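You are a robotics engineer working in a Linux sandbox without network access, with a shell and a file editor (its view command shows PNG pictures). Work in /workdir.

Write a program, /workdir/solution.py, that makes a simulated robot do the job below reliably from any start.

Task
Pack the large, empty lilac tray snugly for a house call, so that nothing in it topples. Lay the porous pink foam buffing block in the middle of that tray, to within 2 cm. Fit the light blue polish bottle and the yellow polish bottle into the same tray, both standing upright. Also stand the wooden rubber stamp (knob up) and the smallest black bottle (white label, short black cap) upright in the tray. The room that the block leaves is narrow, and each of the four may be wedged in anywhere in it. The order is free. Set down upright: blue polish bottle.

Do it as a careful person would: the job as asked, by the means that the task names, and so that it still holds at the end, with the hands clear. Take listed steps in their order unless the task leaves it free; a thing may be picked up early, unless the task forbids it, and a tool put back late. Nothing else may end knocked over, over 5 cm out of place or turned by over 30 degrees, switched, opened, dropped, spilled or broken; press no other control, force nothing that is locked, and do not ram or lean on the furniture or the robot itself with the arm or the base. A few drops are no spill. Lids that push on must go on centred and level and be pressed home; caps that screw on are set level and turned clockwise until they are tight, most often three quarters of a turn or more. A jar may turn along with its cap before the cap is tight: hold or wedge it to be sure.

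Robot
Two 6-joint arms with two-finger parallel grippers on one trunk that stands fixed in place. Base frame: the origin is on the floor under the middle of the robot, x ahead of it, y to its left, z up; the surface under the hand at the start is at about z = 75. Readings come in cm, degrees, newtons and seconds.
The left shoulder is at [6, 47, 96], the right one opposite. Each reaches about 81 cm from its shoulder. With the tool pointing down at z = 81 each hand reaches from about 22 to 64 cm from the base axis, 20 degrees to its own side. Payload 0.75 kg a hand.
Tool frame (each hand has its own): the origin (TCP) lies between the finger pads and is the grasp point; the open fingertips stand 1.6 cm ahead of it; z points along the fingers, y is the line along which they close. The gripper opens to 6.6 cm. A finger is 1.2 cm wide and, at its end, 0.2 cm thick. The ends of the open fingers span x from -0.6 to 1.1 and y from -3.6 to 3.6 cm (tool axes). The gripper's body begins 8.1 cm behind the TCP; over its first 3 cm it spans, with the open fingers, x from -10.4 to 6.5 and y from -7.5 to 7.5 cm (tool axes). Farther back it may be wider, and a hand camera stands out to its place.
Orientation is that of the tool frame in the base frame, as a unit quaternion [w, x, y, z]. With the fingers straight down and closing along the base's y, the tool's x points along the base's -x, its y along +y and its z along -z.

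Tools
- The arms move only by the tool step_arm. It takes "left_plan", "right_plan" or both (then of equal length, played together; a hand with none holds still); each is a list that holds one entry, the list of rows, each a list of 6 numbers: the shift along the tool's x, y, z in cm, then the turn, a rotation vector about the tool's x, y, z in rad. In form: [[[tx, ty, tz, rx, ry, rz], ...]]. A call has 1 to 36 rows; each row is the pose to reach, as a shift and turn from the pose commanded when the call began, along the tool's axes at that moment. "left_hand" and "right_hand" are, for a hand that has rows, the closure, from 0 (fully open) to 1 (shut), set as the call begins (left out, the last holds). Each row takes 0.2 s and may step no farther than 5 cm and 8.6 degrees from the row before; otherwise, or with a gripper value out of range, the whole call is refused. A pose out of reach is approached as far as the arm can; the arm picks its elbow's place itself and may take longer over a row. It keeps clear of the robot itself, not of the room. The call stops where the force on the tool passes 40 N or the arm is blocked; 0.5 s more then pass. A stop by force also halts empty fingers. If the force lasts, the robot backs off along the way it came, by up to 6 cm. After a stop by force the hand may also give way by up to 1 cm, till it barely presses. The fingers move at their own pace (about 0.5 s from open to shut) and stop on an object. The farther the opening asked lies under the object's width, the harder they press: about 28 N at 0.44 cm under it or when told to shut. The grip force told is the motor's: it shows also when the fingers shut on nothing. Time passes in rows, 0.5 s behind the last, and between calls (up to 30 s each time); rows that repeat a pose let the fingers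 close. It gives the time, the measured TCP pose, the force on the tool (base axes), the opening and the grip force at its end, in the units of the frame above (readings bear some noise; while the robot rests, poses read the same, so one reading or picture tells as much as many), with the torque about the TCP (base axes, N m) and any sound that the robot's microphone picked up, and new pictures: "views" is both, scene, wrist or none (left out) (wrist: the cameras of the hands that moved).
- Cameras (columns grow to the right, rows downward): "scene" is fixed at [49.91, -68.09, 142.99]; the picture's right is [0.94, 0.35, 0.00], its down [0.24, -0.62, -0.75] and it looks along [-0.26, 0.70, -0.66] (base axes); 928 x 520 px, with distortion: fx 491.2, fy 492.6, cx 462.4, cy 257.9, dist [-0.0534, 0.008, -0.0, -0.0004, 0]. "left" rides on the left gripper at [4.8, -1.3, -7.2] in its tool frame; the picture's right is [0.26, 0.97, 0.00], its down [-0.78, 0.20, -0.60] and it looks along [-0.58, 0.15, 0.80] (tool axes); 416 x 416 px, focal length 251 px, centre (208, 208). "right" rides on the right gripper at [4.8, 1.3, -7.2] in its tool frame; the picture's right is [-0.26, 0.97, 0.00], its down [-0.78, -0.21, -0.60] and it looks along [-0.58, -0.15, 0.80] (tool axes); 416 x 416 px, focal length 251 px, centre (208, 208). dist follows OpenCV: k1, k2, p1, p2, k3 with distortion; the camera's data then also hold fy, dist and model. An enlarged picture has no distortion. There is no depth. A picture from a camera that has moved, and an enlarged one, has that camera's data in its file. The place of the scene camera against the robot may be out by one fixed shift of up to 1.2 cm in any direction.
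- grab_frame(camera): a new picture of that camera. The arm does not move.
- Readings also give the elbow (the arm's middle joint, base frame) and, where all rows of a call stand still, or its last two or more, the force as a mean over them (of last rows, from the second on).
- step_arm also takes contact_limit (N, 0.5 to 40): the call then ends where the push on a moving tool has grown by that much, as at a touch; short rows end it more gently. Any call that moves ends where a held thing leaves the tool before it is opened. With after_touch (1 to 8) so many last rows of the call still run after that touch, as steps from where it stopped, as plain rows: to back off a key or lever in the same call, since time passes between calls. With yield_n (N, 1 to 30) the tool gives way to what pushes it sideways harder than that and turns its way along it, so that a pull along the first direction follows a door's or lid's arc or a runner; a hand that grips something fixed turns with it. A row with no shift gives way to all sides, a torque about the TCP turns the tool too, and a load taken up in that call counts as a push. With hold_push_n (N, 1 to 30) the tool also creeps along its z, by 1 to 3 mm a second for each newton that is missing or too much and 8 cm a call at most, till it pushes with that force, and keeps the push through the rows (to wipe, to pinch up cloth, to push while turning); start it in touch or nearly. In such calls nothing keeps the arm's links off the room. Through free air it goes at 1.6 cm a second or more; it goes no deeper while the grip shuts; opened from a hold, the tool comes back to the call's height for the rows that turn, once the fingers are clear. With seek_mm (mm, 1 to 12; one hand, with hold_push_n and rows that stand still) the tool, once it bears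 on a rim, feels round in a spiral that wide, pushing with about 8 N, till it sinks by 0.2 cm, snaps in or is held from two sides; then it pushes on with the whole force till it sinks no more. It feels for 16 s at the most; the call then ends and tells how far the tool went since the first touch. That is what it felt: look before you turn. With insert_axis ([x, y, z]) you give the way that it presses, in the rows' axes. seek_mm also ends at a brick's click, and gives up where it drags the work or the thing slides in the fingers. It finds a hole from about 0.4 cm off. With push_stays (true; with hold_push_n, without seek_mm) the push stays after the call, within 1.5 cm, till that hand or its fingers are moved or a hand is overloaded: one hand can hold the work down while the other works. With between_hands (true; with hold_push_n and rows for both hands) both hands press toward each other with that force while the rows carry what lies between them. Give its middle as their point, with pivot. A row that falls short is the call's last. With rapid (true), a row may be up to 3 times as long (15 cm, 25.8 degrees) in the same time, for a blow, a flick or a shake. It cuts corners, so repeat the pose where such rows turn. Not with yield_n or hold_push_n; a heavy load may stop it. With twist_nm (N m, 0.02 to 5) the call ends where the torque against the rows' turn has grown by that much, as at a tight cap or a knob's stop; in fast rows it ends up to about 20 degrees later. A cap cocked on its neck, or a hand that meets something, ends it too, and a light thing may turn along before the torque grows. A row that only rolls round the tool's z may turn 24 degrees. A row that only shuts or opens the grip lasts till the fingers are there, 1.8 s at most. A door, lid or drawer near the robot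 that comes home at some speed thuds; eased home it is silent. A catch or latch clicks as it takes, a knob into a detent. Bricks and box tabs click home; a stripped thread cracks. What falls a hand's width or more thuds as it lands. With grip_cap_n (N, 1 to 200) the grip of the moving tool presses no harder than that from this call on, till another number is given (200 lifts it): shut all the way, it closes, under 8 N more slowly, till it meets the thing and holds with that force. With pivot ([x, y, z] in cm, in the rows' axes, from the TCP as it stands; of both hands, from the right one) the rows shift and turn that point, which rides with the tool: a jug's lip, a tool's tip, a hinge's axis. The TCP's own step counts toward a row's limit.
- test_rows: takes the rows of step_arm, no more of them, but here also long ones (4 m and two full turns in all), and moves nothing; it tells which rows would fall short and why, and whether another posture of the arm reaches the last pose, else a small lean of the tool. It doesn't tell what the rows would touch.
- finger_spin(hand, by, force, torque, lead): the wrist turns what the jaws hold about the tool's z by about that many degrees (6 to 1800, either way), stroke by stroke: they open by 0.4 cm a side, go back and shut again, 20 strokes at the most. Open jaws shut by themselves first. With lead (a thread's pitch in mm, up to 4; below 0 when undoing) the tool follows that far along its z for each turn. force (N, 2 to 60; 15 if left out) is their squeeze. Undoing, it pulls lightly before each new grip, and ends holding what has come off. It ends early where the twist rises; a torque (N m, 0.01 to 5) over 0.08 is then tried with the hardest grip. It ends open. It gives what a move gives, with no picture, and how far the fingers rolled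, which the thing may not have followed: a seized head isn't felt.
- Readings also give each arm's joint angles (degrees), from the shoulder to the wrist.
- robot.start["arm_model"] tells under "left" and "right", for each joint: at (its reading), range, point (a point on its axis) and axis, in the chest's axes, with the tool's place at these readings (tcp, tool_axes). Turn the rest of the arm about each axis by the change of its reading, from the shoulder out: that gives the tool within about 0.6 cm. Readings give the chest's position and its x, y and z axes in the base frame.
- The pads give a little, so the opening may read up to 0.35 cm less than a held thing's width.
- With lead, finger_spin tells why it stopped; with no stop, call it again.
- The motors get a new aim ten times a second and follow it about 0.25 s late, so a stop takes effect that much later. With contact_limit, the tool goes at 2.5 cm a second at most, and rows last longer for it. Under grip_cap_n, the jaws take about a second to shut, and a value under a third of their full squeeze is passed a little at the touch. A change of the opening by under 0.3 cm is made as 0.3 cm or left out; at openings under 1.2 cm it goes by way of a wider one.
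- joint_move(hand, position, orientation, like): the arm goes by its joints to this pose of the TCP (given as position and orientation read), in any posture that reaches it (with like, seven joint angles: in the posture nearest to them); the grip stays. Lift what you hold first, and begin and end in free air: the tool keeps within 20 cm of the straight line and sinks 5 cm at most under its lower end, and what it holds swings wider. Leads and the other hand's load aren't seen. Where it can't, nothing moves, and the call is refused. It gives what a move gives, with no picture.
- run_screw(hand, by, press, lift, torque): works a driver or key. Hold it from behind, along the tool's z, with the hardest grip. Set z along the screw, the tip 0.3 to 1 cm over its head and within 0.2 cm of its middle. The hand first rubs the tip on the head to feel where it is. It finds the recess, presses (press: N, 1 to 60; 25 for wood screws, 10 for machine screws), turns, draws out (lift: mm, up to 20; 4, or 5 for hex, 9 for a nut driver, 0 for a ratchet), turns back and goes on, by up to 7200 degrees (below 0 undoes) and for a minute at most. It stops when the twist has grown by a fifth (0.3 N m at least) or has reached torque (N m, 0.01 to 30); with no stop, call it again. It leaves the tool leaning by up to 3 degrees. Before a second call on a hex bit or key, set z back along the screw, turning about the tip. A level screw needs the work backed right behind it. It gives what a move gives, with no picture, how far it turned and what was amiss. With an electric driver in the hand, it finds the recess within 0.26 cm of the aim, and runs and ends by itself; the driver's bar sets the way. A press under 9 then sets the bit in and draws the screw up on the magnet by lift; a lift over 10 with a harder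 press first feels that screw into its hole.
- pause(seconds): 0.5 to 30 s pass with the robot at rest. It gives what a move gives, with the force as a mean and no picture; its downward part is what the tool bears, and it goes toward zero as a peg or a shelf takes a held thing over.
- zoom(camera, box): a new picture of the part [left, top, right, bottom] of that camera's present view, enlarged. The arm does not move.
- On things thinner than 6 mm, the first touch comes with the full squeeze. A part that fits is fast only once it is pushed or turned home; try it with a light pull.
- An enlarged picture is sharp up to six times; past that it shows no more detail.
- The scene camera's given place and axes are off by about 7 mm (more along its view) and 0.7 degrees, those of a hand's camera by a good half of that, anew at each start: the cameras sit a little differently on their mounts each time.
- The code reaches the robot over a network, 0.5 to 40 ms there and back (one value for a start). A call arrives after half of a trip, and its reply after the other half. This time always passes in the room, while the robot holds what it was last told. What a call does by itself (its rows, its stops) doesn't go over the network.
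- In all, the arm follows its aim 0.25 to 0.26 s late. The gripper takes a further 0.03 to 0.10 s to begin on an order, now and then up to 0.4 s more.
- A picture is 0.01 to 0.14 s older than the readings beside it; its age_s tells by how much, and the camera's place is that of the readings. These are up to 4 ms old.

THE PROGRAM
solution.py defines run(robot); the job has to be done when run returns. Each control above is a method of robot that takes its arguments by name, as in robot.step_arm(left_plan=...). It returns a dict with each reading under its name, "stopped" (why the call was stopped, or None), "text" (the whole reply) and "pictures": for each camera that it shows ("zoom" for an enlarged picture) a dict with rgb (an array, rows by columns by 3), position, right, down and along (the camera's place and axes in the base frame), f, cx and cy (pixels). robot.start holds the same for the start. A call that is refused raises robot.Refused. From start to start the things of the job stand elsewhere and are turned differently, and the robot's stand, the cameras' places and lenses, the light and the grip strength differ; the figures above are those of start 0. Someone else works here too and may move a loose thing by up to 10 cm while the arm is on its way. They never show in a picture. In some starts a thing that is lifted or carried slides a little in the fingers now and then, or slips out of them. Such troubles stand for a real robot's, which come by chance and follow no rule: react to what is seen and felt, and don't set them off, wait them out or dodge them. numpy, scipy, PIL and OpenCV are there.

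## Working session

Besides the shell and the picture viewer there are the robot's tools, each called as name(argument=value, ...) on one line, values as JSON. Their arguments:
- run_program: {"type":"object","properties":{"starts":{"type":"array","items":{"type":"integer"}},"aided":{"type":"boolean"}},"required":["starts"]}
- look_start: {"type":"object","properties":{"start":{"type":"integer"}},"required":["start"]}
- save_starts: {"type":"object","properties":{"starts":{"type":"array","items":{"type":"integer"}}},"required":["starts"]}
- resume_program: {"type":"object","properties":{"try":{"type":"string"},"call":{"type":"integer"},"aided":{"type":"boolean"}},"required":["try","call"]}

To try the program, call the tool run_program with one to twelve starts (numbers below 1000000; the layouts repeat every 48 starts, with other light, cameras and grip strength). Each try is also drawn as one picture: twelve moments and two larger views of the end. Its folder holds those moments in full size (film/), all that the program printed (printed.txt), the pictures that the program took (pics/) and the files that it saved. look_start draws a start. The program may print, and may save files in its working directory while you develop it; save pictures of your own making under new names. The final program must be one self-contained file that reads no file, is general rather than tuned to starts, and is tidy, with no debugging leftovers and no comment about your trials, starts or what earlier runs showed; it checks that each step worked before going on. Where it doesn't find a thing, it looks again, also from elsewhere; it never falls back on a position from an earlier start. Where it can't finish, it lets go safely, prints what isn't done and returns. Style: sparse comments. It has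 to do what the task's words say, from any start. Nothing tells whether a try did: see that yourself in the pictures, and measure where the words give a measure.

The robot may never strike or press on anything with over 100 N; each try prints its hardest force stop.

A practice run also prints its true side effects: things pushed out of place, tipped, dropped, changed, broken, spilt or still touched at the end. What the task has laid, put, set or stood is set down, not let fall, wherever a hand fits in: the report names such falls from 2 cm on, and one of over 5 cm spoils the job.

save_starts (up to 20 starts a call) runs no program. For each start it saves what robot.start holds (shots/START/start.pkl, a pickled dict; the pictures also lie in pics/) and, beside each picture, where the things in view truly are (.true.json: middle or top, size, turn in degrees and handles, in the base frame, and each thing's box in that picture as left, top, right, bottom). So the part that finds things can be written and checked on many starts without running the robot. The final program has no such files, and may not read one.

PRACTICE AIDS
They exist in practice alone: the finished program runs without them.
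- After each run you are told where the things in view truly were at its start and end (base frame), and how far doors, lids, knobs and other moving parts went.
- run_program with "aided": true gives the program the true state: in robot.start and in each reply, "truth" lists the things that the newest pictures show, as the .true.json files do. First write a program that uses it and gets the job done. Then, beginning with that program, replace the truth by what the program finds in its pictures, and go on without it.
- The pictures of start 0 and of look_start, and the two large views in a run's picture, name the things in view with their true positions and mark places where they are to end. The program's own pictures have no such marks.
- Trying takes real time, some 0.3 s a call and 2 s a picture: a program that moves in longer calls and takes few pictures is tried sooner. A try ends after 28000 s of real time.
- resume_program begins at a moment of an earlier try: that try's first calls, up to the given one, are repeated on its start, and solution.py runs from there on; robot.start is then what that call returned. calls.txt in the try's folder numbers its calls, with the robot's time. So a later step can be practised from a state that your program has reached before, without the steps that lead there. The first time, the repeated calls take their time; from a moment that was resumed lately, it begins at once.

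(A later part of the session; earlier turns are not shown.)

```bash
cd /workdir; cat src/a_vision.py
```

```text
"""Pack the lilac tray: the block in the middle, three bottles and the stamp upright beside it.

Things are found by fitting their outlines to the pictures. Every grip and every set-down is
steered by the hand camera, which sees fingers, load and tray at once. Units: cm and rad.
"""
from contextlib import suppress
from copy import copy

import cv2
import numpy as np
from numpy.linalg import inv, norm
from scipy.optimize import minimize
from scipy.spatial import ConvexHull
from scipy.spatial.transform import Rotation

TABLE = 75.0
BRINK = 18  # the front of the deck that the arms stand on
WORK_X, WORK_Y = (16, 52), (-50, 44)
FLOOR = 0.4
INNER = np.array([5.2, 4.2])
UP = np.array([0.0, 0.0, 1.0])


class Trouble(Exception):
    """A step did not work out."""


# ---------------------------------------------------------------- poses

def turn(vector):
    return cv2.Rodrigues(np.asarray(vector, float))[0]


def turn_of(R):
    return Rotation.from_matrix(R).as_rotvec()


def frame(p=(0, 0, 0), R=np.eye(3)):
    T = np.eye(4)
    T[:3, :3], T[:3, 3] = R, p
    return T


def flat(x, y, z, yaw=0.0):
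    return frame((x, y, z), turn(UP * yaw))


def apply(T, points):
    return np.asarray(points) @ T[:3, :3].T + T[:3, 3]


def about(pivot, R):
    return frame(pivot - R @ pivot, R)


def raised(T, height):
    return frame(UP * height) @ T


def yaw_of(T):
    return np.arctan2(T[1, 0], T[0, 0])


def lean_of(T):
    return np.arccos(np.clip(T[2, 2], -1, 1))


def wrap(angle, period=2 * np.pi):
    return (angle + period / 2) % period - period / 2


def righting(axis):
    """The shortest turn that points the axis up."""
    normal = np.cross(axis, UP)
    return turn(normal / (norm(normal) + 1e-12) * np.arctan2(norm(normal), axis[2]))


# ---------------------------------------------------------------- shapes

def lathe(profile):
    a = np.arange(32) * np.pi / 16
    return np.concatenate([np.c_[r * np.cos(a), r * np.sin(a), np.full(32, z)] for r, z in profile])


def slab(hx, hy, corner, levels):
    return np.array([[sx * (hx - corner + (corner - inset) * np.cos(a)),
                      sy * (hy - corner + (corner - inset) * np.sin(a)), z]
                     for inset, z in levels for sx in (1, -1) for sy in (1, -1)
                     for a in np.linspace(0, np.pi / 2, 4)])


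def box(xs, ys, zs):
    return np.array([[x, y, z] for x in xs for y in ys for z in zs], float)


class Shape:
    """Convex parts. `seen` tells how much each outline point counts as an edge.

    `light` weighs brightness against hue in an edge; None means that the edges are where pink ends.
    """

    def __init__(self, parts, seen=None, light=1.0):
        self.parts, self.seen, self.light = parts, seen, light
        self.points = np.concatenate(parts)
        self.planes = [np.unique(ConvexHull(p).equations.round(3), axis=0) for p in parts]

    def solids(self, T, margin=0.0):
        back = inv(T)
        return [planes @ back - [0, 0, 0, margin] for planes in self.planes]


def mirrored(parts, width):
    return [(np.array(p, float) + [0, width / 2, 0]) * [1, side, 1] for p in parts for side in (1, -1)]


def finger_tips(width):
    tip = np.r_[box((.75, -.24), (.01, .19), (1.6,)),
                [[1.4, .49, -3.5], [-2.02, .49, -3.5], [1.78, 2.42, -3.5], [-1.5, 2.42, -3.5]]]
    return Shape(mirrored([tip], width), seen=lambda X: X[:, 2] > -2)


def fingers(width):
    blade = np.r_[box((.75, -.25), (0, .2), (1.6,)),
                  [[1.8, .7, -6.5], [-3.1, .7, -6.5], [2.4, 3.8, -6.5], [-2.2, 3.8, -6.5]]]
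    return Shape(mirrored([blade, box((-2, 2.4), (.6, 7), (-3.5, -8))], width))


def block_face(width=2.52):
    """The block's pink top; it narrows in a grip."""
    return Shape([box((-4.5, 4.5), (-.44 * width, .44 * width), (2.49, 2.5))],
                 seen=lambda X: np.where(abs(X[:, 0]) > 4.49, 3, 1), light=None)


def side_on(shape):
    """The shape as seen from the side, where it looks a little slimmer and its ends best tell its distance."""
    low, high = shape.points[:, 2].min(), shape.points[:, 2].max()
    return Shape([part * [.975, .975, 1] for part in shape.parts],
                 seen=lambda X: np.where((X[:, 2] < low + .15) | (X[:, 2] > high - .25), 4, 1))


PALM = [box((-10.4, 6.5), (-7.5, 7.5), (-8.1, -11)), box((3, 7.6), (-3.6, 3.6), (-5.8, -10.5))]
DECK = Shape([box((-40, BRINK), (-62, 62), (78, 84))])
TRAY = Shape([slab(5.5, 4.5, .6, [(.13, 0), (0, .4), (0, 1.76), (.04, 1.8)])], light=.3)
WALLS = Shape([box((5.2 * s, 5.5 * s), (-4.5, 4.5), (0, 1.8)) for s in (1, -1)]
              + [box((-5.5, 5.5), (4.2 * s, 4.5 * s), (0, 1.8)) for s in (1, -1)])
BLOCK = Shape([slab(4.5, 1.26, .1, [(.05, 0), (0, .1), (0, 2.35), (.1, 2.44)]), slab(4.48, 1.15, .05, [(0, 2.48), (0, 2.5)])],
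              seen=lambda X: (abs(X[:, 2] - 2.35) > .12) * np.where(abs(X[:, 0]) > 4.35, 3, 1), light=.5)
POLISH = Shape([lathe([(1.14, 0), (1.49, .25), (1.51, 2.6), (1.42, 3.1), (1.14, 3.5), (.8, 3.75)]),
                lathe([(.905, 3.82), (.775, 7.1), (.7, 7.2)])])
PRIMER = Shape([lathe([(.86, 0), (.99, .2), (.975, 3.3), (.9, 3.7), (.6, 3.95)]),
                lathe([(.79, 4.05), (.695, 6.7), (.63, 6.8)])], seen=lambda X: abs(X[:, 2] - 4) > .1)
STAMP = Shape([slab(1.14, 1.14, .25, [(.1, .36), (0, .48), (0, 1.49), (.1, 1.61)]),
               lathe([(.7, 1.61), (.54, 3.2)]),
               lathe([(.54, 3.2), (1, 4.6), (1.17, 5.2), (1.15, 5.7), (1.1, 6.1), (.81, 6.4), (.3, 6.6)])],
              seen=lambda X: abs(X[:, 2] - 3.2) > .05)


class Thing:
    """Footprint: a rectangle of these half sizes, grown by the radius. The origin is the middle of the foot.

    Colour: log red/green, log blue/green and log green of one part, each less the table's, and their spreads.
    """

    def __init__(self, name, shape, colour, spread, part=0, half=(0, 0), radius=0.0, period=None,
                 grip=0.0, width=0.0, force=0.0):
        self.name, self.shape, self.part = name, shape, part
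        self.colour, self.spread = np.float32(colour), np.float32(spread)
        self.half, self.radius, self.period = np.array(half, float), radius, period
        self.grip, self.width, self.force = grip, width, force
        self.from_above = block_face() if shape is BLOCK else shape
        self.from_side = shape if shape is BLOCK else side_on(shape)
        self.good = .7 if shape is STAMP else .85 if shape in (BLOCK, TRAY) else .78
        self.height, self.thickness = shape.points[:, 2].max(), max(radius, half[1])
        self.pose, self.attempts, self.missed_at = None, 0, []

    @property
    def toppled(self):
        return lean_of(self.pose) > .3

    @property
    def closeup(self):
        return self.from_side if self.toppled else self.from_above


def make_things():
    polish = dict(radius=1.5, grip=5.9, width=1.8, force=18)
    return (Thing("tray", TRAY, (-.1, .38, .05), (.07, .12, .6), half=(5.5, 4.5), period=np.pi),
            Thing("buffing block", BLOCK, (.16, .37, .05), (.09, .12, .45), half=(4.5, 1.25), period=np.pi,
                  part=1, grip=2.4, width=2.5, force=7),
            Thing("blue bottle", POLISH, (-.39, .43, .05), (.14, .16, .45), **polish),
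            Thing("yellow bottle", POLISH, (-.09, -.34, .2), (.09, .14, .45), **polish),
            Thing("stamp", STAMP, (-.02, -.06, .05), (.07, .1, .45), part=2, half=(1.18, 1.18), period=np.pi / 2,
                  grip=5.2, width=2.3, force=15),
            Thing("black bottle", PRIMER, (-.08, .13, -1.3), (.15, .18, .35), part=1, radius=1.0,
                  grip=5.9, width=1.6, force=18))


# ---------------------------------------------------------------- pictures

def camera_pose(picture):
    axes = np.array([picture["right"], picture["down"], picture["along"]], float).T
    return frame(picture["position"], Rotation.from_matrix(axes).as_matrix())


class View:
    """A pinhole picture with the camera's pose."""

    def __init__(self, picture, pose=None):
        self.rgb, self.f = np.ascontiguousarray(picture["rgb"]), picture["f"]
        self.centre = np.array([picture["cx"], picture["cy"]]) - .5
        self.size = np.array(self.rgb.shape[1::-1])
        self.pose = camera_pose(picture) if pose is None else pose
        if "dist" in picture:
            K = np.array([[self.f, 0, self.centre[0]], [0, self.f, self.centre[1]], [0, 0, 1]])
            lens = K.copy()
            lens[1, 1] = picture.get("fy", self.f)
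            self.rgb = cv2.undistort(self.rgb, lens, np.array(picture["dist"], float), None, K)
        self.soft = cv2.GaussianBlur(self.rgb.astype(np.float32), (0, 0), .7)
        self.lab = cv2.cvtColor(self.soft / 255, cv2.COLOR_RGB2Lab)
        self._slopes, self._tint = {}, None

    def channels(self, light):
        if light is None:
            return self.lab[..., 1:2] / (self.lab[..., :1] + 20) * np.float32([50, 0, 0])
        return self.lab * np.float32([light, 1, 1])

    def depth(self, points):
        return np.maximum((points - self.pose[:3, 3]) @ self.pose[:3, 2], .3)

    def pixels(self, points):
        across = (points - self.pose[:3, 3]) @ self.pose[:3, :2]
        return across / self.depth(points)[..., None] * self.f + self.centre

    def contains(self, uv):
        return ((uv > 3) & (uv < self.size - 4)).all(-1)

    def on_level(self, uv, z):
        ray = self.pose[:3, :3] @ np.r_[(uv - self.centre) / self.f, 1]
        return self.pose[:3, 3] + ray * (z - self.pose[2, 3]) / min(ray[2], -.05)

    def slopes(self, light):
        """Edge strength across each of eight directions, from 0 to 1."""
        if light not in self._slopes:
            lab = cv2.GaussianBlur(self.channels(light), (0, 0), 1.0)
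            gx, gy = cv2.Sobel(lab, -1, 1, 0) / 8, cv2.Sobel(lab, -1, 0, 1) / 8
            g = np.array([norm(gx * np.cos(a) + gy * np.sin(a), axis=2) for a in np.arange(8) * np.pi / 8], np.float32)
            self._slopes[light] = g / (g + 1.5)
        return self._slopes[light]

    def tint(self):
        """Colours measured against the table's, which takes out the light and the camera's cast."""
        if self._tint is None:
            r, g, b = np.log(self.soft + 8).transpose(2, 0, 1)
            tint = np.dstack([r - g, b - g, g])
            uv = self.pixels(grid(WORK_X, WORK_Y, .7, TABLE))
            seen = lookup(tint, uv[self.contains(uv)])
            wood = seen[(seen[:, 0] > .08) & (seen[:, 1] < -.08)]
            self._tint = tint - np.median(wood if len(wood) > 20 else tint.reshape(-1, 3), 0)
        return self._tint

    def likeness(self, colour, spread):
        return np.exp(-.5 * (((self.tint() - colour) / spread) ** 2).sum(2) / 1.5)


def grid(xs, ys, step, z):
    return np.array([[x, y, z] for x in np.arange(xs[0], xs[1] + .01, step) for y in np.arange(ys[0], ys[1] + .01, step)])


def lookup(image, uv):
    uv = np.clip(uv.round().astype(int), 0, np.array(image.shape[1::-1]) - 1)
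    return image[uv[..., 1], uv[..., 0]]


def hidden(points, eye, solids):
    """Which points have one of the convex solids between them and the eye."""
    out = np.zeros(len(points), bool)
    for planes in solids:
        start, rate = points @ planes[:, :3].T + planes[:, 3], (eye - points) @ planes[:, :3].T
        t = -start / np.where(abs(rate) < 1e-9, 1e-9, rate)
        out |= np.where(rate <= -1e-9, t, 0).max(1, initial=0) < np.where(rate > -1e-9, t, 1).min(1, initial=1)
    return out


def outline(view, shape, T, solids=(), gap=3.0):
    """The visible outline: points in the shape's frame, outward picture normals, and their parts."""
    own, found = shape.solids(T, .02), []
    for k, part in enumerate(shape.parts):
        world = apply(T, part)
        uv, z = view.pixels(world), view.depth(world)
        i = cv2.convexHull(uv.astype(np.float32), returnPoints=False)[:, 0]
        j = np.roll(i, -1)
        edge = uv[j] - uv[i]
        length = norm(edge, axis=1) + 1e-9
        ends = np.r_[0, np.cumsum(length)]
        along = np.arange(gap / 2, min(ends[-1], 5000), gap)
        m = np.searchsorted(ends, along) - 1
        a = (along - ends[m]) / length[m]
        a = a * z[i[m]] / (a * z[i[m]] + (1 - a) * z[j[m]])
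        X = part[i[m]] + a[:, None] * (part[j[m]] - part[i[m]])
        rows = np.c_[X, edge[m, ::-1] / length[m, None] * [1, -1], np.full(len(m), k)]
        rows = rows.repeat(view.contains(view.pixels(apply(T, X))) * (shape.seen(X) if shape.seen else 1), axis=0)
        found.append(rows[~hidden(apply(T, rows[:, :3]), view.pose[:3, 3], [*own[:k], *own[k + 1:], *solids])])
    rows = np.concatenate(found)
    return rows[:, :3], rows[:, 3:5], rows[:, 5]


def edges(view, uv, normals, reach, light):
    """Offset and strength of the likeliest edge along each normal."""
    t = np.arange(-reach - 1.5, reach + 1.6, .5)
    lines = uv[:, None] + t[None, :, None] * normals[:, None]
    side, image = normals[:, None, ::-1] * [1, -1], view.channels(light)
    profile = sum(cv2.remap(image, (lines + k * side).astype(np.float32), None, cv2.INTER_LINEAR,
                            borderMode=cv2.BORDER_REPLICATE) for k in (-1, 0, 1)) / 3
    fall, t = profile[:, :-4] - profile[:, 4:], t[2:-2]
    g = np.maximum(fall[..., 0] - .7, 0) if light is None else norm(fall, axis=2)
    peak = (g[:, 1:-1] >= g[:, :-2]) & (g[:, 1:-1] > g[:, 2:])
    k = (peak * np.sqrt(g[:, 1:-1]) * np.exp(-.5 * (t[1:-1] / reach) ** 2)).argmax(1) + 1
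    a, b, c = (g[np.arange(len(k)), k + d] for d in (-1, 0, 1))
    return t[k] + .25 * (a - c) / np.minimum(a - 2 * b + c, -1e-6) * peak.any(1), b * peak.any(1)


def refine(view, shape, T, guess, sigma, pivot, solids=(), reaches=(6, 5, 4, 3, 2, 2)):
    """Pull the outline onto the edges. Sigma: how far the guess may shift, and turn about the pivot.

    Gives the pose and the share of the outline that lies on an edge.
    """
    weight, anchor = np.asarray(sigma, float) ** -2, apply(inv(guess), pivot)
    for reach in reaches:
        X, normals, _ = outline(view, shape, T, solids)
        if len(X) < 10:
            return T, 0.0
        P, centre = apply(T, X), apply(T, anchor)
        uv = view.pixels(P)
        offset, strength = edges(view, uv, normals, reach, shape.light)
        pull = (normals @ view.pose[:3, :2].T * view.f
                - ((uv - view.centre) * normals).sum(1)[:, None] * view.pose[:3, 2]) / view.depth(P)[:, None]
        J = np.c_[pull, np.cross(P - centre, pull)]
        moved, step = np.r_[centre - pivot, turn_of(T[:3, :3] @ guess[:3, :3].T)], np.zeros(6)
        for _ in range(4):
            w = strength / (strength + 4) / (1 + ((offset - J @ step) / (.3 * reach)) ** 2) ** 2
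            step = np.linalg.solve(J.T @ (J * w[:, None]) + np.diag(weight), J.T @ (w * offset) - moved * weight)
        T = frame(step[:3]) @ about(centre, turn(step[3:])) @ T
    match = np.exp(-.5 * ((offset - J @ step) / .8) ** 2) * np.clip((strength - 1) / 3, 0, 1)
    return T, float(match.mean())


def edge_scores(view, uv, normals, light, radius):
    """How well the outline lies on edges, for each shift in the picture within the radius."""
    steps = np.arange(-radius, radius + 1, max(1.5, radius / 25))
    shifts = np.stack(np.meshgrid(steps, steps), -1).reshape(-1, 1, 2)
    bins = (np.arctan2(normals[:, 1], normals[:, 0]) / np.pi * 8).round().astype(int) % 8
    at = np.clip((uv + shifts).round().astype(int), 0, view.size - 1)
    return shifts, (view.slopes(light)[bins, at[..., 1], at[..., 0]] * view.contains(at)).mean(1)


def fit(view, shape, guess, sigma, solids=(), pivot=None, tries=10, enough=.85):
    """Refine from several beginnings around the guess; gives the best pose and its match."""
    sigma, pivot = np.asarray(sigma, float), guess[:3, 3] if pivot is None else pivot
    rng, best, best_score = np.random.default_rng(0), (guess, 0.0), -np.inf
    full = len(outline(view, shape, guess, solids)[0])
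    for k in range(tries if full >= 10 else 0):
        d = rng.normal(size=6) * sigma * [.5, .5, 1, .7, .7, 1] * (k > 1)
        T = frame(d[:3]) @ about(pivot, turn(d[3:])) @ guess
        X, normals, _ = outline(view, shape, T, solids, gap=5)
        if k and len(X) > 5:
            P = apply(T, X)
            scale = view.depth(P).mean() / view.f
            shifts, scores = edge_scores(view, view.pixels(P), normals, shape.light, 2.5 * sigma[0] / scale)
            T = frame(view.pose[:3, :2] @ shifts[scores.argmax(), 0] * scale) @ T
        T, match = refine(view, shape, T, guess, sigma, pivot, solids,
                          (14, 10, 7, 5, 4, 3, 2, 2) if k % 3 == 2 or shape.light is None else (6, 5, 4, 3, 2, 2))
        moved = np.r_[apply(T @ inv(guess), pivot) - pivot, turn_of(T[:3, :3] @ guess[:3, :3].T)] / sigma
        score = match * min(1, len(outline(view, shape, T, solids)[0]) / (.7 * full)) - .003 * moved @ moved
        if score > best_score:
            best, best_score = (T, match), score
        if best_score > enough:
            break
    return best


def colour_points(view, thing, T, solids=()):
    """Picture points just inside and just outside the thing's coloured part."""
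    X, normals, part = outline(view, thing.shape, T, solids, gap=4)
    uv, normals = view.pixels(apply(T, X[part == thing.part])), normals[part == thing.part]
    depth = .45 * view.f / view.depth(T[:3, 3])
    return uv - depth * normals, uv + depth * normals


def colour_match(view, thing, T, solids=()):
    """How much the outline has the thing's colour inside and, unless that is the table's too, not outside."""
    like = view.likeness(thing.colour, thing.spread)
    inside, outside = (lookup(like, uv).sum() / max(1, len(uv)) for uv in colour_points(view, thing, T, solids))
    return float(max(0, inside - outside * (thing.shape is not STAMP)))


def attitudes(thing, lying):
    """Ways the thing can rest on a level surface at the origin."""
    if lying:
        rest = frame(UP * thing.thickness, turn([0, np.pi / 2, 0])) @ frame(-UP * thing.height / 2)
        return [flat(0, 0, 0, a) @ rest for a in np.arange(24) * np.pi / 12]
    count = 1 if thing.period is None else 4 if thing.period < 2 else 18
    return [flat(0, 0, 0, k * (thing.period or 0) / count) for k in range(count)]


def detect(view, thing, places, lying=False, solids=(), unlikely=(), slack=.01, tile=5.0):
    """Search the tiles around the places for the thing; gives its pose and a score."""
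    def credit(T):
        return .6 ** sum(norm(T[:2, 3] - p[:2]) < 2.2 for p in unlikely)

    like = view.likeness(thing.colour, thing.spread)
    wooden = thing.shape is STAMP
    proposals = []
    for place in places:
        middle = place + UP * (1 if lying else thing.height / 2)
        centre, scale = view.pixels(middle), view.f / view.depth(middle)
        near = lookup(like, centre + grid((-5, 5), (-5, 5), .5, 0)[:, :2] * scale)
        if not view.contains(centre) or (near > .5).sum() < 3:
            continue
        found = []
        for attitude in attitudes(thing, lying):
            T = frame(place) @ attitude
            X, normals, _ = outline(view, thing.shape, T, gap=max(2, scale / 2.5))
            inside, outside = colour_points(view, thing, T)
            if len(X) < 10 or len(inside) < 4:
                continue
            shifts, scores = edge_scores(view, view.pixels(apply(T, X)), normals, thing.shape.light, .65 * tile * scale)
            scores += .5 * lookup(like, inside[::2] + shifts).mean(1)
            if not wooden:
                scores -= .5 * lookup(like, outside[::2] + shifts).mean(1)
            shift = view.on_level(centre + shifts[scores.argmax(), 0], middle[2]) - middle
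            found.append((scores.max() * credit(frame(shift) @ T) ** .5, frame(shift) @ T))
        proposals += sorted(found, key=lambda f: -f[0])[:2]
    best = (None, 0.0)
    for _, T in sorted(proposals, key=lambda p: -p[0])[:10]:
        T, match = refine(view, thing.shape, T, T, [1, 1, 20 * slack, slack, slack, .3], T[:3, 3], solids,
                          (4, 3, 3, 2, 2))
        shown = len(outline(view, thing.shape, T, solids)[0]) / max(1, len(outline(view, thing.shape, T)[0]))
        score = match * credit(T) * min(1, shown / .6) * min(1, colour_match(view, thing, T, solids) / .3)
        if score > best[1]:
            best = (T, score)
    return best
```

```bash
cd /workdir; export OMP_NUM_THREADS=1; cat runs/018_start11/printed.txt | head -20; ls runs/018_start11; cat dev/tt.py; cat dev/show.py; cat dev/suffix.py
```

```text
Trying again: the black bottle has met something on its way down
All five things are in the tray.
[295] END real 803s
calls.txt
film
film.png
log.pkl
pics
printed.txt
solution.py
trace.txt
import pickle,sys,numpy as np
np.set_printoptions(precision=2,suppress=True,linewidth=220)
L=pickle.load(open('runs/'+sys.argv[1]+'/log.pkl','rb'));last={}
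for l in L:
    if l['kind']=='view' and int(sys.argv[2])<=l['call']<=int(sys.argv[3]):
        o=''
        for n,t in l['truth'].items():
            v=(t['centre'],t['yaw'],t['tilt'],t['foot_top_z'][0])
            if last.get(n,v)!=v and (len(sys.argv)<5 or n[:3] in sys.argv[4]):o+=f' {n[:3]} {v}'
            last[n]=v
        if o:print(l['call'],o)
import pickle,sys,cv2,numpy as np
sys.path.insert(0,'dev');from mont import mont
L=pickle.load(open('runs/'+sys.argv[1]+'/log.pkl','rb'));a,b=int(sys.argv[2]),int(sys.argv[3]);size=int(sys.argv[4]) if len(sys.argv)>4 else 416
ims=[];lab=[]
for l in L:
    if l['kind']=='view' and a<=l['call']<=b:
        im=cv2.imdecode(l['png'],1)[...,::-1].copy();t=str(l['call'])
        for f in L:
            if f['kind']=='fit' and f['call']==l['call']:
                for u in f['uv']:cv2.circle(im,(int(u[0]*8),int(u[1]*8)),5,(0,255,0) if f['match']>.5 else (255,0,0),-1,cv2.LINE_AA,3)
                t+=f" {f['name'][:3]}{f['match']:.2f}"
        ims.append(im);lab.append(t)
ims,lab=ims[:12],lab[:12]
mont(ims,cols=min(len(ims),1260//size),size=size,labels=lab)


# ================= development logging
import pickle as _pk, time as _tm, traceback as _tb
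np.set_printoptions(precision=2, suppress=True, linewidth=200)
_L, _S = [], dict(call=0, truth={}, t0=_tm.time(), time=0)
_NM = {'swab tray': 'tray', 'buffing block': 'buffing block', 'sky polish bottle': 'blue bottle',
       'lemon polish bottle': 'yellow bottle', 'rubber stamp': 'stamp', 'primer bottle': 'black bottle'}


class _Robot:
    def __init__(s, r):
        s.r, s.start, s.Refused = r, r.start, r.Refused

    def __getattr__(s, name):
        def call(**k):
            o = getattr(s.r, name)(**k)
            _S['call'] += 1
            _S['time'] = o.get('time', _S['time'])
            for t in o.get('truth') or []:
                if t['name'] in _NM and 'centre' in t:
                    _S['truth'][_NM[t['name']]] = t
            if name == 'step_arm':
                _L.append(dict(kind='step', call=_S['call'], r={a: b for a, b in o.items() if a not in ('pictures', 'text', 'truth')}))
            return o
        return call


_OUT = open('trace.txt', 'w')
def _say(*a):
    print(f"[{_S['call']:3d} {_S['time']:5.0f}s]", *a, file=_OUT, flush=True)
    if a[0] in ('END',):
        print(f"[{_S['call']:3d}]", *a)


_vi = View.__init__
def _view_init(s, picture, pose=None):
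    _vi(s, picture, pose)
    s.call = _S['call']
    _L.append(dict(kind='view', call=s.call, f=s.f, centre=s.centre, pose=s.pose.copy(), truth=dict(_S['truth']),
                   png=cv2.imencode('.jpg', s.rgb[..., ::-1], [cv2.IMWRITE_JPEG_QUALITY, 97, cv2.IMWRITE_JPEG_SAMPLING_FACTOR, cv2.IMWRITE_JPEG_SAMPLING_FACTOR_444])[1]))
View.__init__ = _view_init

_fit = fit
def fit(view, shape, guess, sigma, solids=(), pivot=None, tries=10, enough=.85):
    T, m = _fit(view, shape, guess, sigma, solids, pivot, tries, enough)
    import sys
    fr = sys._getframe(1)
    th = None if fr.f_code.co_name == 'fit_filled' else fr.f_locals.get('thing')
    uv = view.pixels(apply(T, outline(view, shape, T, solids)[0]))
    _L.append(dict(kind='fit', call=view.call, by=fr.f_code.co_name.replace('attempt', 'sight'), name=th.name if th else 'whole' if shape.light == .5 else 'fingers', pose=view.pose.copy(), guess=guess, sigma=sigma,
                   solids=[s.astype(np.float32) for s in solids], pivot=pivot, T=T, match=m, uv=uv, parts=shape.parts if shape.light == .5 else None))
    d = T[:3, 3] - guess[:3, 3]
    _say('   fit', fr.f_code.co_name.replace('attempt', 'sight'), th.name if th else 'whole' if shape.light == .5 else 'fingers', f'm={m:.2f} n={len(uv)}', 'd', d, 'rot', np.degrees(turn_of(T[:3, :3] @ guess[:3, :3].T)).round(1))
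    return T, m

_ff = Job.fit_filled
def _fit_filled(s, view, sigma, solids, pivot, tries):
    T, m = _ff(s, view, sigma, solids, pivot, tries)
    guess = s.tray.pose
    _L.append(dict(kind='fit', call=view.call, by='sight', name='tray', pose=view.pose.copy(), guess=guess, sigma=sigma, solids=[], pivot=pivot, T=T, match=m, uv=np.zeros((0, 2))))
    _say('   fit sight tray', f'm={m:.2f}', 'd', (T - guess)[:3, 3], 'rot', np.degrees(turn_of(T[:3, :3] @ guess[:3, :3].T)).round(1), f'doubt {sigma[3]:.3f}')
    return T, m
Job.fit_filled = _fit_filled

_det = detect
def detect(view, thing, places, lying=False, *a, **k):
    T, s = _det(view, thing, places, lying, *a, **k)
    _say('   detect', thing.name, 'lying' if lying else '', f'{s:.2f}', None if T is None else T[:3, 3])
    if T is not None:
        _L.append(dict(kind='fit', call=view.call, by='detect', name=thing.name, T=T, match=s, uv=view.pixels(apply(T, outline(view, thing.shape, T)[0]))))
    return T, s

_mv = Arm.move
def _move(s, T, *a, **k):
    q0, aim0, lag0, sag0 = s.q, s.aim, s.friction.copy(), s.sag
    _mv(s, T, *a, **k)
    p = s.held[:3, 3] if s.load else np.zeros(3)
    e = apply(s.pose, p) - apply(T, p)
    _L.append(dict(kind='move', call=_S['call'], side=s.side, T=T, q0=q0, aim0=aim0, lag0=lag0, sag0=sag0, goal=s.solve(T), q=s.q, aim=s.aim, e=e, k=k, load=bool(s.load)))
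    _say('  move', s.side[0], apply(T, p), 'miss', e, 'w', s.width)
Arm.move = _move

_tr = Trouble.__init__
def _trouble(s, *a):
    _say('TROUBLE', *a, {n[:3]: (t['centre'], t['tilt']) for n, t in _S['truth'].items()})
    _tr(s, *a)
Trouble.__init__ = _trouble


def _rel(name):
    t = _S['truth']
    if 'tray' in t and name in t:
        c = spin(np.radians(t['tray']['yaw'])).T @ (np.array(t[name]['centre'][:2]) - t['tray']['centre'][:2])
        return np.r_[c, wrap(np.radians(t[name]['yaw'] - t['tray']['yaw']), np.pi), t[name]['tilt'], t[name]['foot_top_z'][0]]


def _wrap(name, show):
    f = getattr(Job, name, None)
    if f is None:
        return
    def g(s, *a, **k):
        o = f(s, *a, **k)
        show(s, o, *a)
        return o
    setattr(Job, name, g)


def _show_plan(s, o, thing, here, *a):
    arm, grasp, same, there, spot = o[:5]
    _say('PLAN', thing.name, arm.side, 'at', thing.pose[:3, 3], 'tilt', round(np.degrees(np.pi - lean_of(grasp))), 'reach/roll', None if here is None else np.array(arm.bearing(here @ same @ grasp))[[0, 2]],
         'spot', None if spot is None else spot[:3, 3], 'there', np.array(arm.bearing((s.in_tray(s.slots[thing]) if spot is None else spot) @ there @ grasp))[[0, 2]])


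def _show_bring(s, o, *a):
    _say('DONE', 'skew', [np.degrees(turn_of(a.skew)).round(1) for a in s.arms], 'shift', np.array([a.shift[2] for a in s.arms]), f"real {_tm.time() - _S['t0']:.0f}s")
    for t, p in s.packed.items():
        _say('   packed', t.name, p, 'slot', s.slots[t], 'true', _rel(t.name))


def _show_re(s, o):
    free = {t: p for t, p in s.slots.items() if t not in s.packed}
    if free:
        _say('   room', round(gaps(free, s.packed).min(), 2))


import os as _os
_N = int(_os.getcwd().split('start')[-1]) if 'start' in _os.getcwd() and _os.getcwd().split('start')[-1].isdigit() else 0
_pick = Job.pick
def _faulty(s, thing):
    _pick(s, thing)
    mode, which = _N // 100000, _N // 10000 % 10
    if mode and thing is s.items[which] and not _S.get('faulted'):
        _S['faulted'] = True
        arm, rng = next(a for a in s.arms if a.load), np.random.default_rng(_N)
        if mode == 1:
            for _ in range(30):
                a = rng.uniform(0, 6.28)
                T = raised(about(arm.pose[:3, 3], turn(np.array([np.cos(a), np.sin(a), 0]) * (.9 if which in (1, 2) else .6))) @ arm.pose, 0)
                T = raised(T, TABLE + 1.3 - (T @ arm.held)[2, 3] + .8 * (which in (1, 2)))
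                if arm.solve(T) is not None and lean_of(T) > 1.9 and arm.strain(T) < 9:
                    break
            arm.move(T)
        elif mode in (2, 3):
            u = 1 if mode == 3 else rng.uniform(.2, .6)
            for _ in range(9):
                T = frame((s.in_tray(s.slots[thing]) - thing.pose)[:3, 3] * [u, u, 0]) @ arm.pose
                u *= .8
                if arm.strain(T) < 9 and arm.solve(T) is not None:
                    break
            arm.move(T)
        arm.jaws(4.5)
        arm.move(raised(arm.pose, 3))
        arm.jaws(0)
        raise Trouble('injected')
Job.pick = _faulty
_wrap('plan', _show_plan); _wrap('deliver', _show_bring); _wrap('rearrange', _show_re)
_run = run
def run(robot):
    try:
        _run(_Robot(robot))
    except Exception:
        print('CRASH', _tb.format_exc())
    _say('END', f"real {_tm.time() - _S['t0']:.0f}s")
    _pk.dump(_L, open('log.pkl', 'wb'))
```

```bash
cd /workdir; export OMP_NUM_THREADS=1; grep -n "TROUBLE" runs/018_start11/trace.txt runs/018_start24/trace.txt | cut -c1-400; python3 dev/relerr.py 018 8
```

```text
runs/018_start11/trace.txt:353:[183   275s] TROUBLE the black bottle has met something on its way down {'buf': ([26.5, -0.5, 76.6], 0), 'bla': ([25.4, -5.4, 79.2], 5), 'sta': ([30.9, -3.0, 78.7], 0), 'blu': ([29.8, 0.0, 77.8], 0), 'yel': ([28.4, 3.5, 77.8], 0), 'tra': ([27.5, -0.2, 75.9], 0)}
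runs/018_start24/trace.txt:278:[157   221s] TROUBLE the left arm was stopped: stopped in row 8 (left hand): the held thing left the tool; the commanded pose is now the measured one {'buf': ([28.8, -3.2, 76.6], 0), 'bla': ([31.7, 30.6, 75.9], 91), 'sta': ([26.1, -7.6, 78.7], 0), 'blu': ([25.6, -4.5, 77.8], 0), 'yel': ([25.4, -1.0, 77.8], 0), 'tra': ([27.8, -3.6, 75.9], 0)}
runs/018_start24/trace.txt:329:[195   327s] TROUBLE the black bottle does not stand where it was set down {'buf': ([28.8, -3.2, 76.6], 0), 'bla': ([39.9, -1.1, 75.9], 91), 'sta': ([26.1, -7.6, 78.7], 0), 'blu': ([25.6, -4.5, 77.8], 0), 'yel': ([25.4, -1.0, 77.8], 0), 'tra': ([27.8, -3.6, 75.9], 0)}
buf 0 7 6 mean along/side/z [ 0.02 -0.01  0.11] sd [0.02 0.02 0.04] max [0.05 0.06 0.15] match [0.94 0.99]
buf 7 17 2 mean along/side/z [ 0.06 -0.06  0.02] sd [0.02 0.02 0.01] max [0.08 0.08 0.03] match [0.99 0.99]
buf 17 27 5 mean along/side/z [0.09 0.03 0.03] sd [0.04 0.06 0.02] max [0.13 0.14 0.06] match [0.99 1.  ]
buf 27 50 3 mean along/side/z [-0.03  0.04  0.15] sd [0.05 0.04 0.02] max [0.1  0.07 0.17] match [0.92 0.99]
blu 0 7 8 mean along/side/z [-0.08 -0.02  0.02] sd [0.05 0.04 0.03] max [0.13 0.07 0.08] match [0.85 0.98]
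blu 7 17 14 mean along/side/z [-0.04  0.01  0.02] sd [0.06 0.04 0.05] max [0.1  0.1  0.08] match [0.85 0.97]
blu 17 27 13 mean along/side/z [-0.04 -0.04  0.05] sd [0.09 0.05 0.04] max [0.14 0.12 0.12] match [0.87 0.97]
blu 27 50 4 mean along/side/z [-0.2   0.01  0.1 ] sd [0.02 0.03 0.03] max [0.22 0.06 0.12] match [0.87 0.99]
sta 0 7 4 mean along/side/z [ 0.09  0.09 -0.01] sd [0.04 0.11 0.04] max [0.12 0.22 0.06] match [0.78 0.92]
sta 7 17 5 mean along/side/z [ 0.05 -0.02 -0.05] sd [0.06 0.05 0.04] max [0.13 0.09 0.1 ] match [0.75 0.99]
sta 17 27 2 mean along/side/z [0.03 0.02 0.02] sd [0.01 0.02 0.02] max [0.04 0.04 0.04] match [0.8  0.97]
sta 27 50 5 mean along/side/z [ 0.   -0.01 -0.07] sd [0.02 0.02 0.03] max [0.03 0.04 0.1 ] match [0.79 0.96]
bla 7 17 4 mean along/side/z [-0.18  0.05  0.13] sd [0.29 0.06 0.02] max [0.48 0.12 0.15] match [0.76 0.79]
bla 17 27 13 mean along/side/z [-0.23 -0.08  0.35] sd [0.36 0.06 0.5 ] max [0.79 0.17 1.1 ] match [0.76 0.98]
bla 27 50 5 mean along/side/z [-0.08  0.03  0.05] sd [0.06 0.02 0.03] max [0.18 0.06 0.09] match [0.83 0.96]
018_start11 173 bla [22.02 -0.79 -0.17  1.1   0.68  0.98  0.  ]
018_start11 179 bla [23.16 -0.73 -0.13  0.94  0.7   0.99  0.  ]
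018_start11 181 bla [23.52 -0.71 -0.1   0.99  0.71  0.99  0.  ]
018_start11 175 bla [22.85 -0.63 -0.15  0.89  0.64  0.98  0.  ]
018_start11 177 bla [23.18 -0.56 -0.12  0.95  0.67  0.98  0.  ]
018_start28 201 bla [11.23 -0.48  0.01  0.13  0.78  0.71  0.  ]
018_start28 203 bla [11.3  -0.46 -0.01  0.09  0.82  0.67  0.  ]
018_start29 134 sta [ 1.37  0.12  0.22 -0.06  0.81  0.89  0.  ]
```

```bash
cd /workdir; export OMP_NUM_THREADS=1; sed -n 290,400p runs/018_start11/trace.txt | cut -c1-170; python3 dev/show.py 018_start11 150 183 416
```

```text
[166   251s]   move l [31.87  4.   84.9 ] miss [-0.09 -0.06 -0.77] w 1.55
[167   251s]    fit sight_load black bottle m=0.75 n=112 d [-0.    0.    0.02] rot [-0.   0.3  0. ]
[167   251s]    fit fit_filled whole m=0.62 n=255 d [-0.06  0.65 -1.41] rot [-0.6 -1.1 -5. ]
[167   251s]    fit sight tray m=0.85 d [-0.06  0.64 -1.4 ] rot [-0.6 -1.1 -5.1] doubt 0.050
[167   251s]    fit sight_packed buffing block m=0.52 n=54 d [ 0.06  0.22 -0.  ] rot [-0.   0.  -1.4]
[167   251s]    fit sight_packed yellow bottle m=0.35 n=89 d [0.   0.03 0.  ] rot [ 0. -0.  0.]
[167   251s]    fit sight_packed stamp m=0.25 n=36 d [-0.04  0.08 -0.  ] rot [-0.  -0.   0.1]
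[167   251s]    room 0.32
[168   256s]   move l [25.1  -5.04 84.5 ] miss [0.06 0.26 0.03] w 1.55
[169   256s]    fit sight_load black bottle m=0.74 n=113 d [ 0.02  0.01 -0.01] rot [-0.3  0.3  0. ]
[169   256s]    fit fit_filled whole m=0.80 n=59 d [ 0.6   0.43 -0.31] rot [ 0.1 -0.1  0.2]
[169   256s]    fit sight tray m=0.98 d [ 0.6   0.42 -0.31] rot [ 0.1 -0.1  0.1] doubt 0.004
[169   256s]    room 0.32
[170   258s]   move l [25.67 -4.65 84.5 ] miss [ 0.13 -0.08  0.09] w 1.55
[171   258s]    fit sight_load black bottle m=0.75 n=113 d [0.   0.   0.01] rot [-0.1  0.2  0. ]
[171   258s]    fit fit_filled whole m=0.71 n=76 d [-0.05 -0.02  0.03] rot [ 0.   0.  -0.1]
[171   258s]    fit sight tray m=0.97 d [-0.06 -0.03  0.04] rot [ 0.   0.  -0.1] doubt 0.004
[171   258s]    fit sight_packed buffing block m=0.73 n=27 d [ 0.14  0.08 -0.  ] rot [-0.   0.   2.1]
[171   258s]    room 0.4
[172   260s]   move l [25.65 -4.59 79.9 ] miss [0.05 0.08 0.1 ] w 1.55
[173   260s]    fit sight_load black bottle m=0.68 n=115 d [ 0.03  0.   -0.02] rot [ 0.2  0.5 -0. ]
[173   260s]    fit sight_load black bottle m=0.69 n=113 d [ 0.03 -0.   -0.  ] rot [ 0.3  0.9 -0. ]
[173   260s]    fit fit_filled whole m=0.49 n=206 d [ 0.02 -0.04  0.65] rot [-0.   0.1  0.6]
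[173   260s]    fit sight tray m=0.98 d [ 0.01 -0.05  0.65] rot [-0.   0.1  0.5] doubt 0.004
[173   260s]    fit sight_packed buffing block m=0.69 n=100 d [ 0.24 -0.12  0.  ] rot [ 0.   0.  -1.5]
[173   260s]    fit sight_packed stamp m=0.18 n=77 d [ 0.08 -0.26  0.  ] rot [ 0.   0.  -0.1]
[173   260s]    room 0.41
[174   263s]   move l [25.73 -4.63 79.9 ] miss [-0.09  0.16 -0.41] w 1.55
[175   263s]    fit sight_load black bottle m=0.64 n=115 d [0.01 0.   0.  ] rot [0.  0.2 0. ]
[175   263s]    fit sight_load black bottle m=0.65 n=113 d [0.01 0.   0.02] rot [0.  0.6 0. ]
[175   263s]    fit fit_filled whole m=0.60 n=207 d [0.06 0.07 0.16] rot [ 0.1  0.  -0.5]
[175   263s]    fit sight tray m=0.98 d [0.05 0.07 0.16] rot [ 0.1  0.  -0.3] doubt 0.004
[175   263s]    fit sight_packed buffing block m=0.74 n=98 d [ 0.06 -0.06  0.  ] rot [ 0.  -0.  -0.5]
[175   263s]    fit sight_packed stamp m=0.18 n=77 d [ 0.12 -0.3   0.  ] rot [0.  0.  0.1]
[175   263s]    room 0.41
[176   266s]   move l [25.76 -4.57 79.9 ] miss [ 0.04 -0.04  0.16] w 1.55
[177   266s]    fit sight_load black bottle m=0.67 n=111 d [-0.05  0.02  0.03] rot [-0.2 -0.3  0. ]
[177   266s]    fit sight_load black bottle m=0.67 n=111 d [-0.05  0.02  0.03] rot [-0.3 -0.3  0. ]
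[177   266s]    fit fit_filled whole m=0.62 n=176 d [-0.03  0.01 -0.05] rot [-0. -0. -0.]
[177   266s]    fit sight tray m=0.98 d [-0.04  0.   -0.05] rot [ 0. -0.  0.] doubt 0.004
[177   266s]    fit sight_packed buffing block m=0.63 n=85 d [ 0.04 -0.02  0.  ] rot [-0.   0.  -0.2]
[177   266s]    fit sight_packed stamp m=0.20 n=54 d [ 0.28 -0.15  0.  ] rot [ 0.   0.  -0.1]
[177   266s]    room 0.41
[178   269s]   move l [25.72 -4.57 78.4 ] miss [ 0.22 -0.21  0.11] w 1.55
[179   269s]    fit sight_load black bottle m=0.70 n=113 d [ 0.04  0.   -0.  ] rot [0.  0.5 0. ]
[179   269s]    fit sight_load black bottle m=0.70 n=112 d [0.04 0.   0.01] rot [0.  0.7 0. ]
[179   269s]    fit fit_filled whole m=0.48 n=255 d [-0.04 -0.13  0.  ] rot [-0.1 -0.   0.1]
[179   269s]    fit sight tray m=0.99 d [-0.05 -0.13  0.01] rot [-0.1 -0.   0.2] doubt 0.004
[179   269s]    fit sight_packed buffing block m=0.78 n=101 d [ 0.02  0.   -0.  ] rot [ 0.  -0.  -0.2]
[179   269s]    fit sight_packed stamp m=0.23 n=85 d [ 0.27 -0.07  0.  ] rot [0.  0.  0.1]
[179   269s]    room 0.42
[180   272s]   move l [25.68 -4.69 78.4 ] miss [ 0.04 -0.07  0.04] w 1.55
[181   272s]    fit sight_load black bottle m=0.71 n=112 d [0.   0.   0.01] rot [0.  0.1 0. ]
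[181   272s]    fit sight_load black bottle m=0.71 n=112 d [0.   0.   0.01] rot [0.  0.2 0. ]
[181   272s]    fit fit_filled whole m=0.50 n=249 d [-0.02  0.02 -0.01] rot [-0.  -0.  -0.2]
[181   272s]    fit sight tray m=0.99 d [-0.02  0.01 -0.01] rot [ 0.  -0.  -0.1] doubt 0.004
[181   272s]    fit sight_packed buffing block m=0.79 n=101 d [ 0.02  0.   -0.  ] rot [ 0. -0. -0.]
[181   272s]    fit sight_packed stamp m=0.26 n=85 d [ 0.27 -0.11  0.  ] rot [ 0.   0.  -0.1]
[181   272s]    room 0.42
[182   275s]   move l [25.65 -4.67 77.2 ] miss [-0.03 -0.28  0.51] w 1.55
[183   275s]    fit sight_load black bottle m=0.74 n=113 d [ 0.02 -0.02 -0.01] rot [ 0.1  0.2 -0. ]
[183   275s]    fit fit_filled whole m=0.47 n=297 d [-0.16 -0.39 -0.34] rot [ 0.1 -0.2  0.2]
[183   275s]    fit sight tray m=0.94 d [-0.16 -0.4  -0.34] rot [ 0.1 -0.2  0.3] doubt 0.004
[183   275s] TROUBLE the black bottle has met something on its way down {'buf': ([26.5, -0.5, 76.6], 0), 'bla': ([25.4, -5.4, 79.2], 5), 'sta': ([30.9, -3.0, 78.7], 0), '
[184   278s]   move l [25.61 -4.94 84.5 ] miss [-0.02  0.1  -0.29] w 1.55
[186   284s]   move l [24.38  5.13 84.11] miss [-0.18  0.12  0.07] w 1.55
[187   284s]    fit fit_filled whole m=0.89 n=199 d [1.13 1.59 1.22] rot [ 1.4 -0.4  0.2]
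[187   284s]    fit sight tray m=0.97 d [1.11 1.59 1.23] rot [ 1.4 -0.4  0.1] doubt 0.060
[187   284s]    fit sight_packed buffing block m=0.75 n=18 d [-0.22 -0.07 -0.  ] rot [ 0.  -0.  -0.5]
[187   284s]    fit sight_packed yellow bottle m=0.82 n=89 d [-0.01  0.    0.  ] rot [ 0.  0. -0.]
[188   289s]   move l [21.61  0.07 84.11] miss [ 0.02 -0.11 -0.11] w 1.55
[189   289s]    fit fit_filled whole m=0.87 n=203 d [0.18 0.23 0.13] rot [-0.8 -0.8  0.3]
[189   289s]    fit sight tray m=0.95 d [0.17 0.23 0.14] rot [-0.8 -0.8  0.3] doubt 0.060
[189   289s]    fit sight_packed buffing block m=0.67 n=90 d [ 0.06 -0.09  0.  ] rot [-0.   0.   0.4]
[191   299s]   move l [32.34  5.65 84.11] miss [-0.23  0.09  0.01] w 1.55
[192   299s]    fit fit_filled whole m=0.70 n=223 d [-0.4  -0.61  0.21] rot [ 0.3  1.  -0.5]
[192   299s]    fit sight tray m=0.80 d [-0.39 -0.62  0.21] rot [ 0.3  1.1 -0.6] doubt 0.060
[192   299s]    fit fit_filled whole m=0.70 n=223 d [-0.4  -0.61  0.21] rot [ 0.3  1.  -0.5]
[192   299s]    fit sight tray m=0.79 d [-0.39 -0.62  0.21] rot [ 0.3  1.1 -0.6] doubt 0.078
[192   299s]    fit sight_packed buffing block m=0.57 n=55 d [-0.16  0.2  -0.  ] rot [ 0.  -0.  -0.1]
[192   299s]    fit sight_packed yellow bottle m=0.88 n=53 d [-0.02  0.05  0.  ] rot [ 0.  0. -0.]
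[192   299s]    fit sight_packed stamp m=0.70 n=46 d [-0.02  0.1  -0.  ] rot [ 0. -0. -8.]
[194   316s]   move l [25.7  -3.65 85.15] miss [ 0.22 -0.1   0.33] w 1.55
[195   316s]    fit fit_filled whole m=0.73 n=222 d [ 0.16  0.38 -0.05] rot [ 1.5 -1.3  0.1]
[195   316s]    fit sight tray m=0.98 d [ 0.15  0.36 -0.03] rot [ 1.5 -1.3  0.1] doubt 0.060
[195   316s]    fit sight_packed buffing block m=0.87 n=86 d [0.03 0.12 0.  ] rot [ 0.   0.  -0.1]
[195   316s]    fit sight_packed stamp m=0.81 n=57 d [-0.01 -0.02 -0.  ] rot [-0.  -0.   6.8]
[196   316s]    fit sight_load black bottle m=0.72 n=110 d [-0.24  0.07  0.1 ] rot [-0.7 -2.5  0. ]
[196   316s] PLAN black bottle left at [25.86 -3.65 85.55] tilt 21 reach/roll None spot [34. 16. 75.] there [35.36  0.37]
[197   324s]   move l [34.  16.  84.5] miss [-0.29  0.06  0.31] w 1.55
[198   326s]   move l [34. 16. 79.] miss [-0.14  0.04 -0.4 ] w 1.55
[199   326s]    fit sight_load black bottle m=0.78 n=110 d [-0.01 -0.01 -0.07] rot [ 0.1 -0.6 -0. ]
[199   326s]    fit fit_filled whole m=0.84 n=33 d [ 1.38 -1.16  0.98] rot [-1.1 -2.4  1.1]
[199   326s]    fit sight tray m=0.84 d [ 1.39 -1.17  0.98] rot [-1.1 -2.4  1.2] doubt 0.060
[199   326s]    fit fit_filled whole m=0.85 n=33 d [ 1.56 -1.7   0.46] rot [-1.2 -1.2  1.1]
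[199   326s]    fit sight tray m=0.85 d [ 1.57 -1.7   0.46] rot [-1.2 -1.2  1.2] doubt 0.078
[200   328s]   move l [34.  16.  76.5] miss [ 0.1  -0.03 -0.11] w 1.55
[201   328s]    fit sight_load black bottle m=0.84 n=114 d [ 0.19 -0.04 -0.1 ] rot [ 0.4  1.5 -0. ]
[202   330s]   move l [34.   16.   74.55] miss [ 0.01 -0.09  0.11] w 1.55
[203   330s]    fit sight_load black bottle m=0.84 n=114 d [ 0.   -0.    0.01] rot [0. 0. 0.]
[204   331s]   move l [34.  16.  74.1] miss [-0.06 -0.03 -0.01] w 1.55
[205   331s]    fit sight_load black bottle m=0.81 n=112 d [-0.2   0.03  0.06] rot [-0.3 -2.3  0. ]
[206   332s]   move l [34.   16.   73.65] miss [ 0.08 -0.21  0.17] w 1.55
[207   332s]    fit sight_load black bottle m=0.78 n=113 d [-0.   -0.   -0.01] rot [-0.1 -0.4  0. ]
[208   334s]   move l [34.  16.  73.2] miss [ 0.5  -0.56  0.6 ] w 1.55
[209   334s]    fit sight_load black bottle m=0.79 n=118 d [ 0.27 -0.01 -0.14] rot [-0.   2.9  0. ]
[211   338s]   move l [34.62 15.45 87.5 ] miss [ 0.13 -0.06  0.24] w 2.55
[212   339s]   move l [29.87 18.25 87.5 ] miss [0.07 0.08 0.06] w 2.55
[214   341s]    fit sight black bottle m=0.73 n=60 d [-0.41 -0.32 -1.25] rot [-2.   0.7 -0. ]
[214   341s]    fit sight black bottle m=0.74 n=60 d [-0.37 -0.33 -1.31] rot [-1.9  0.9 -0. ]
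[214   341s] DONE skew [array([0.4, 0.8, 0.1]), array([ 2.3,  0.7, -0. ])] shift [0.31 0.22] real 579s
```

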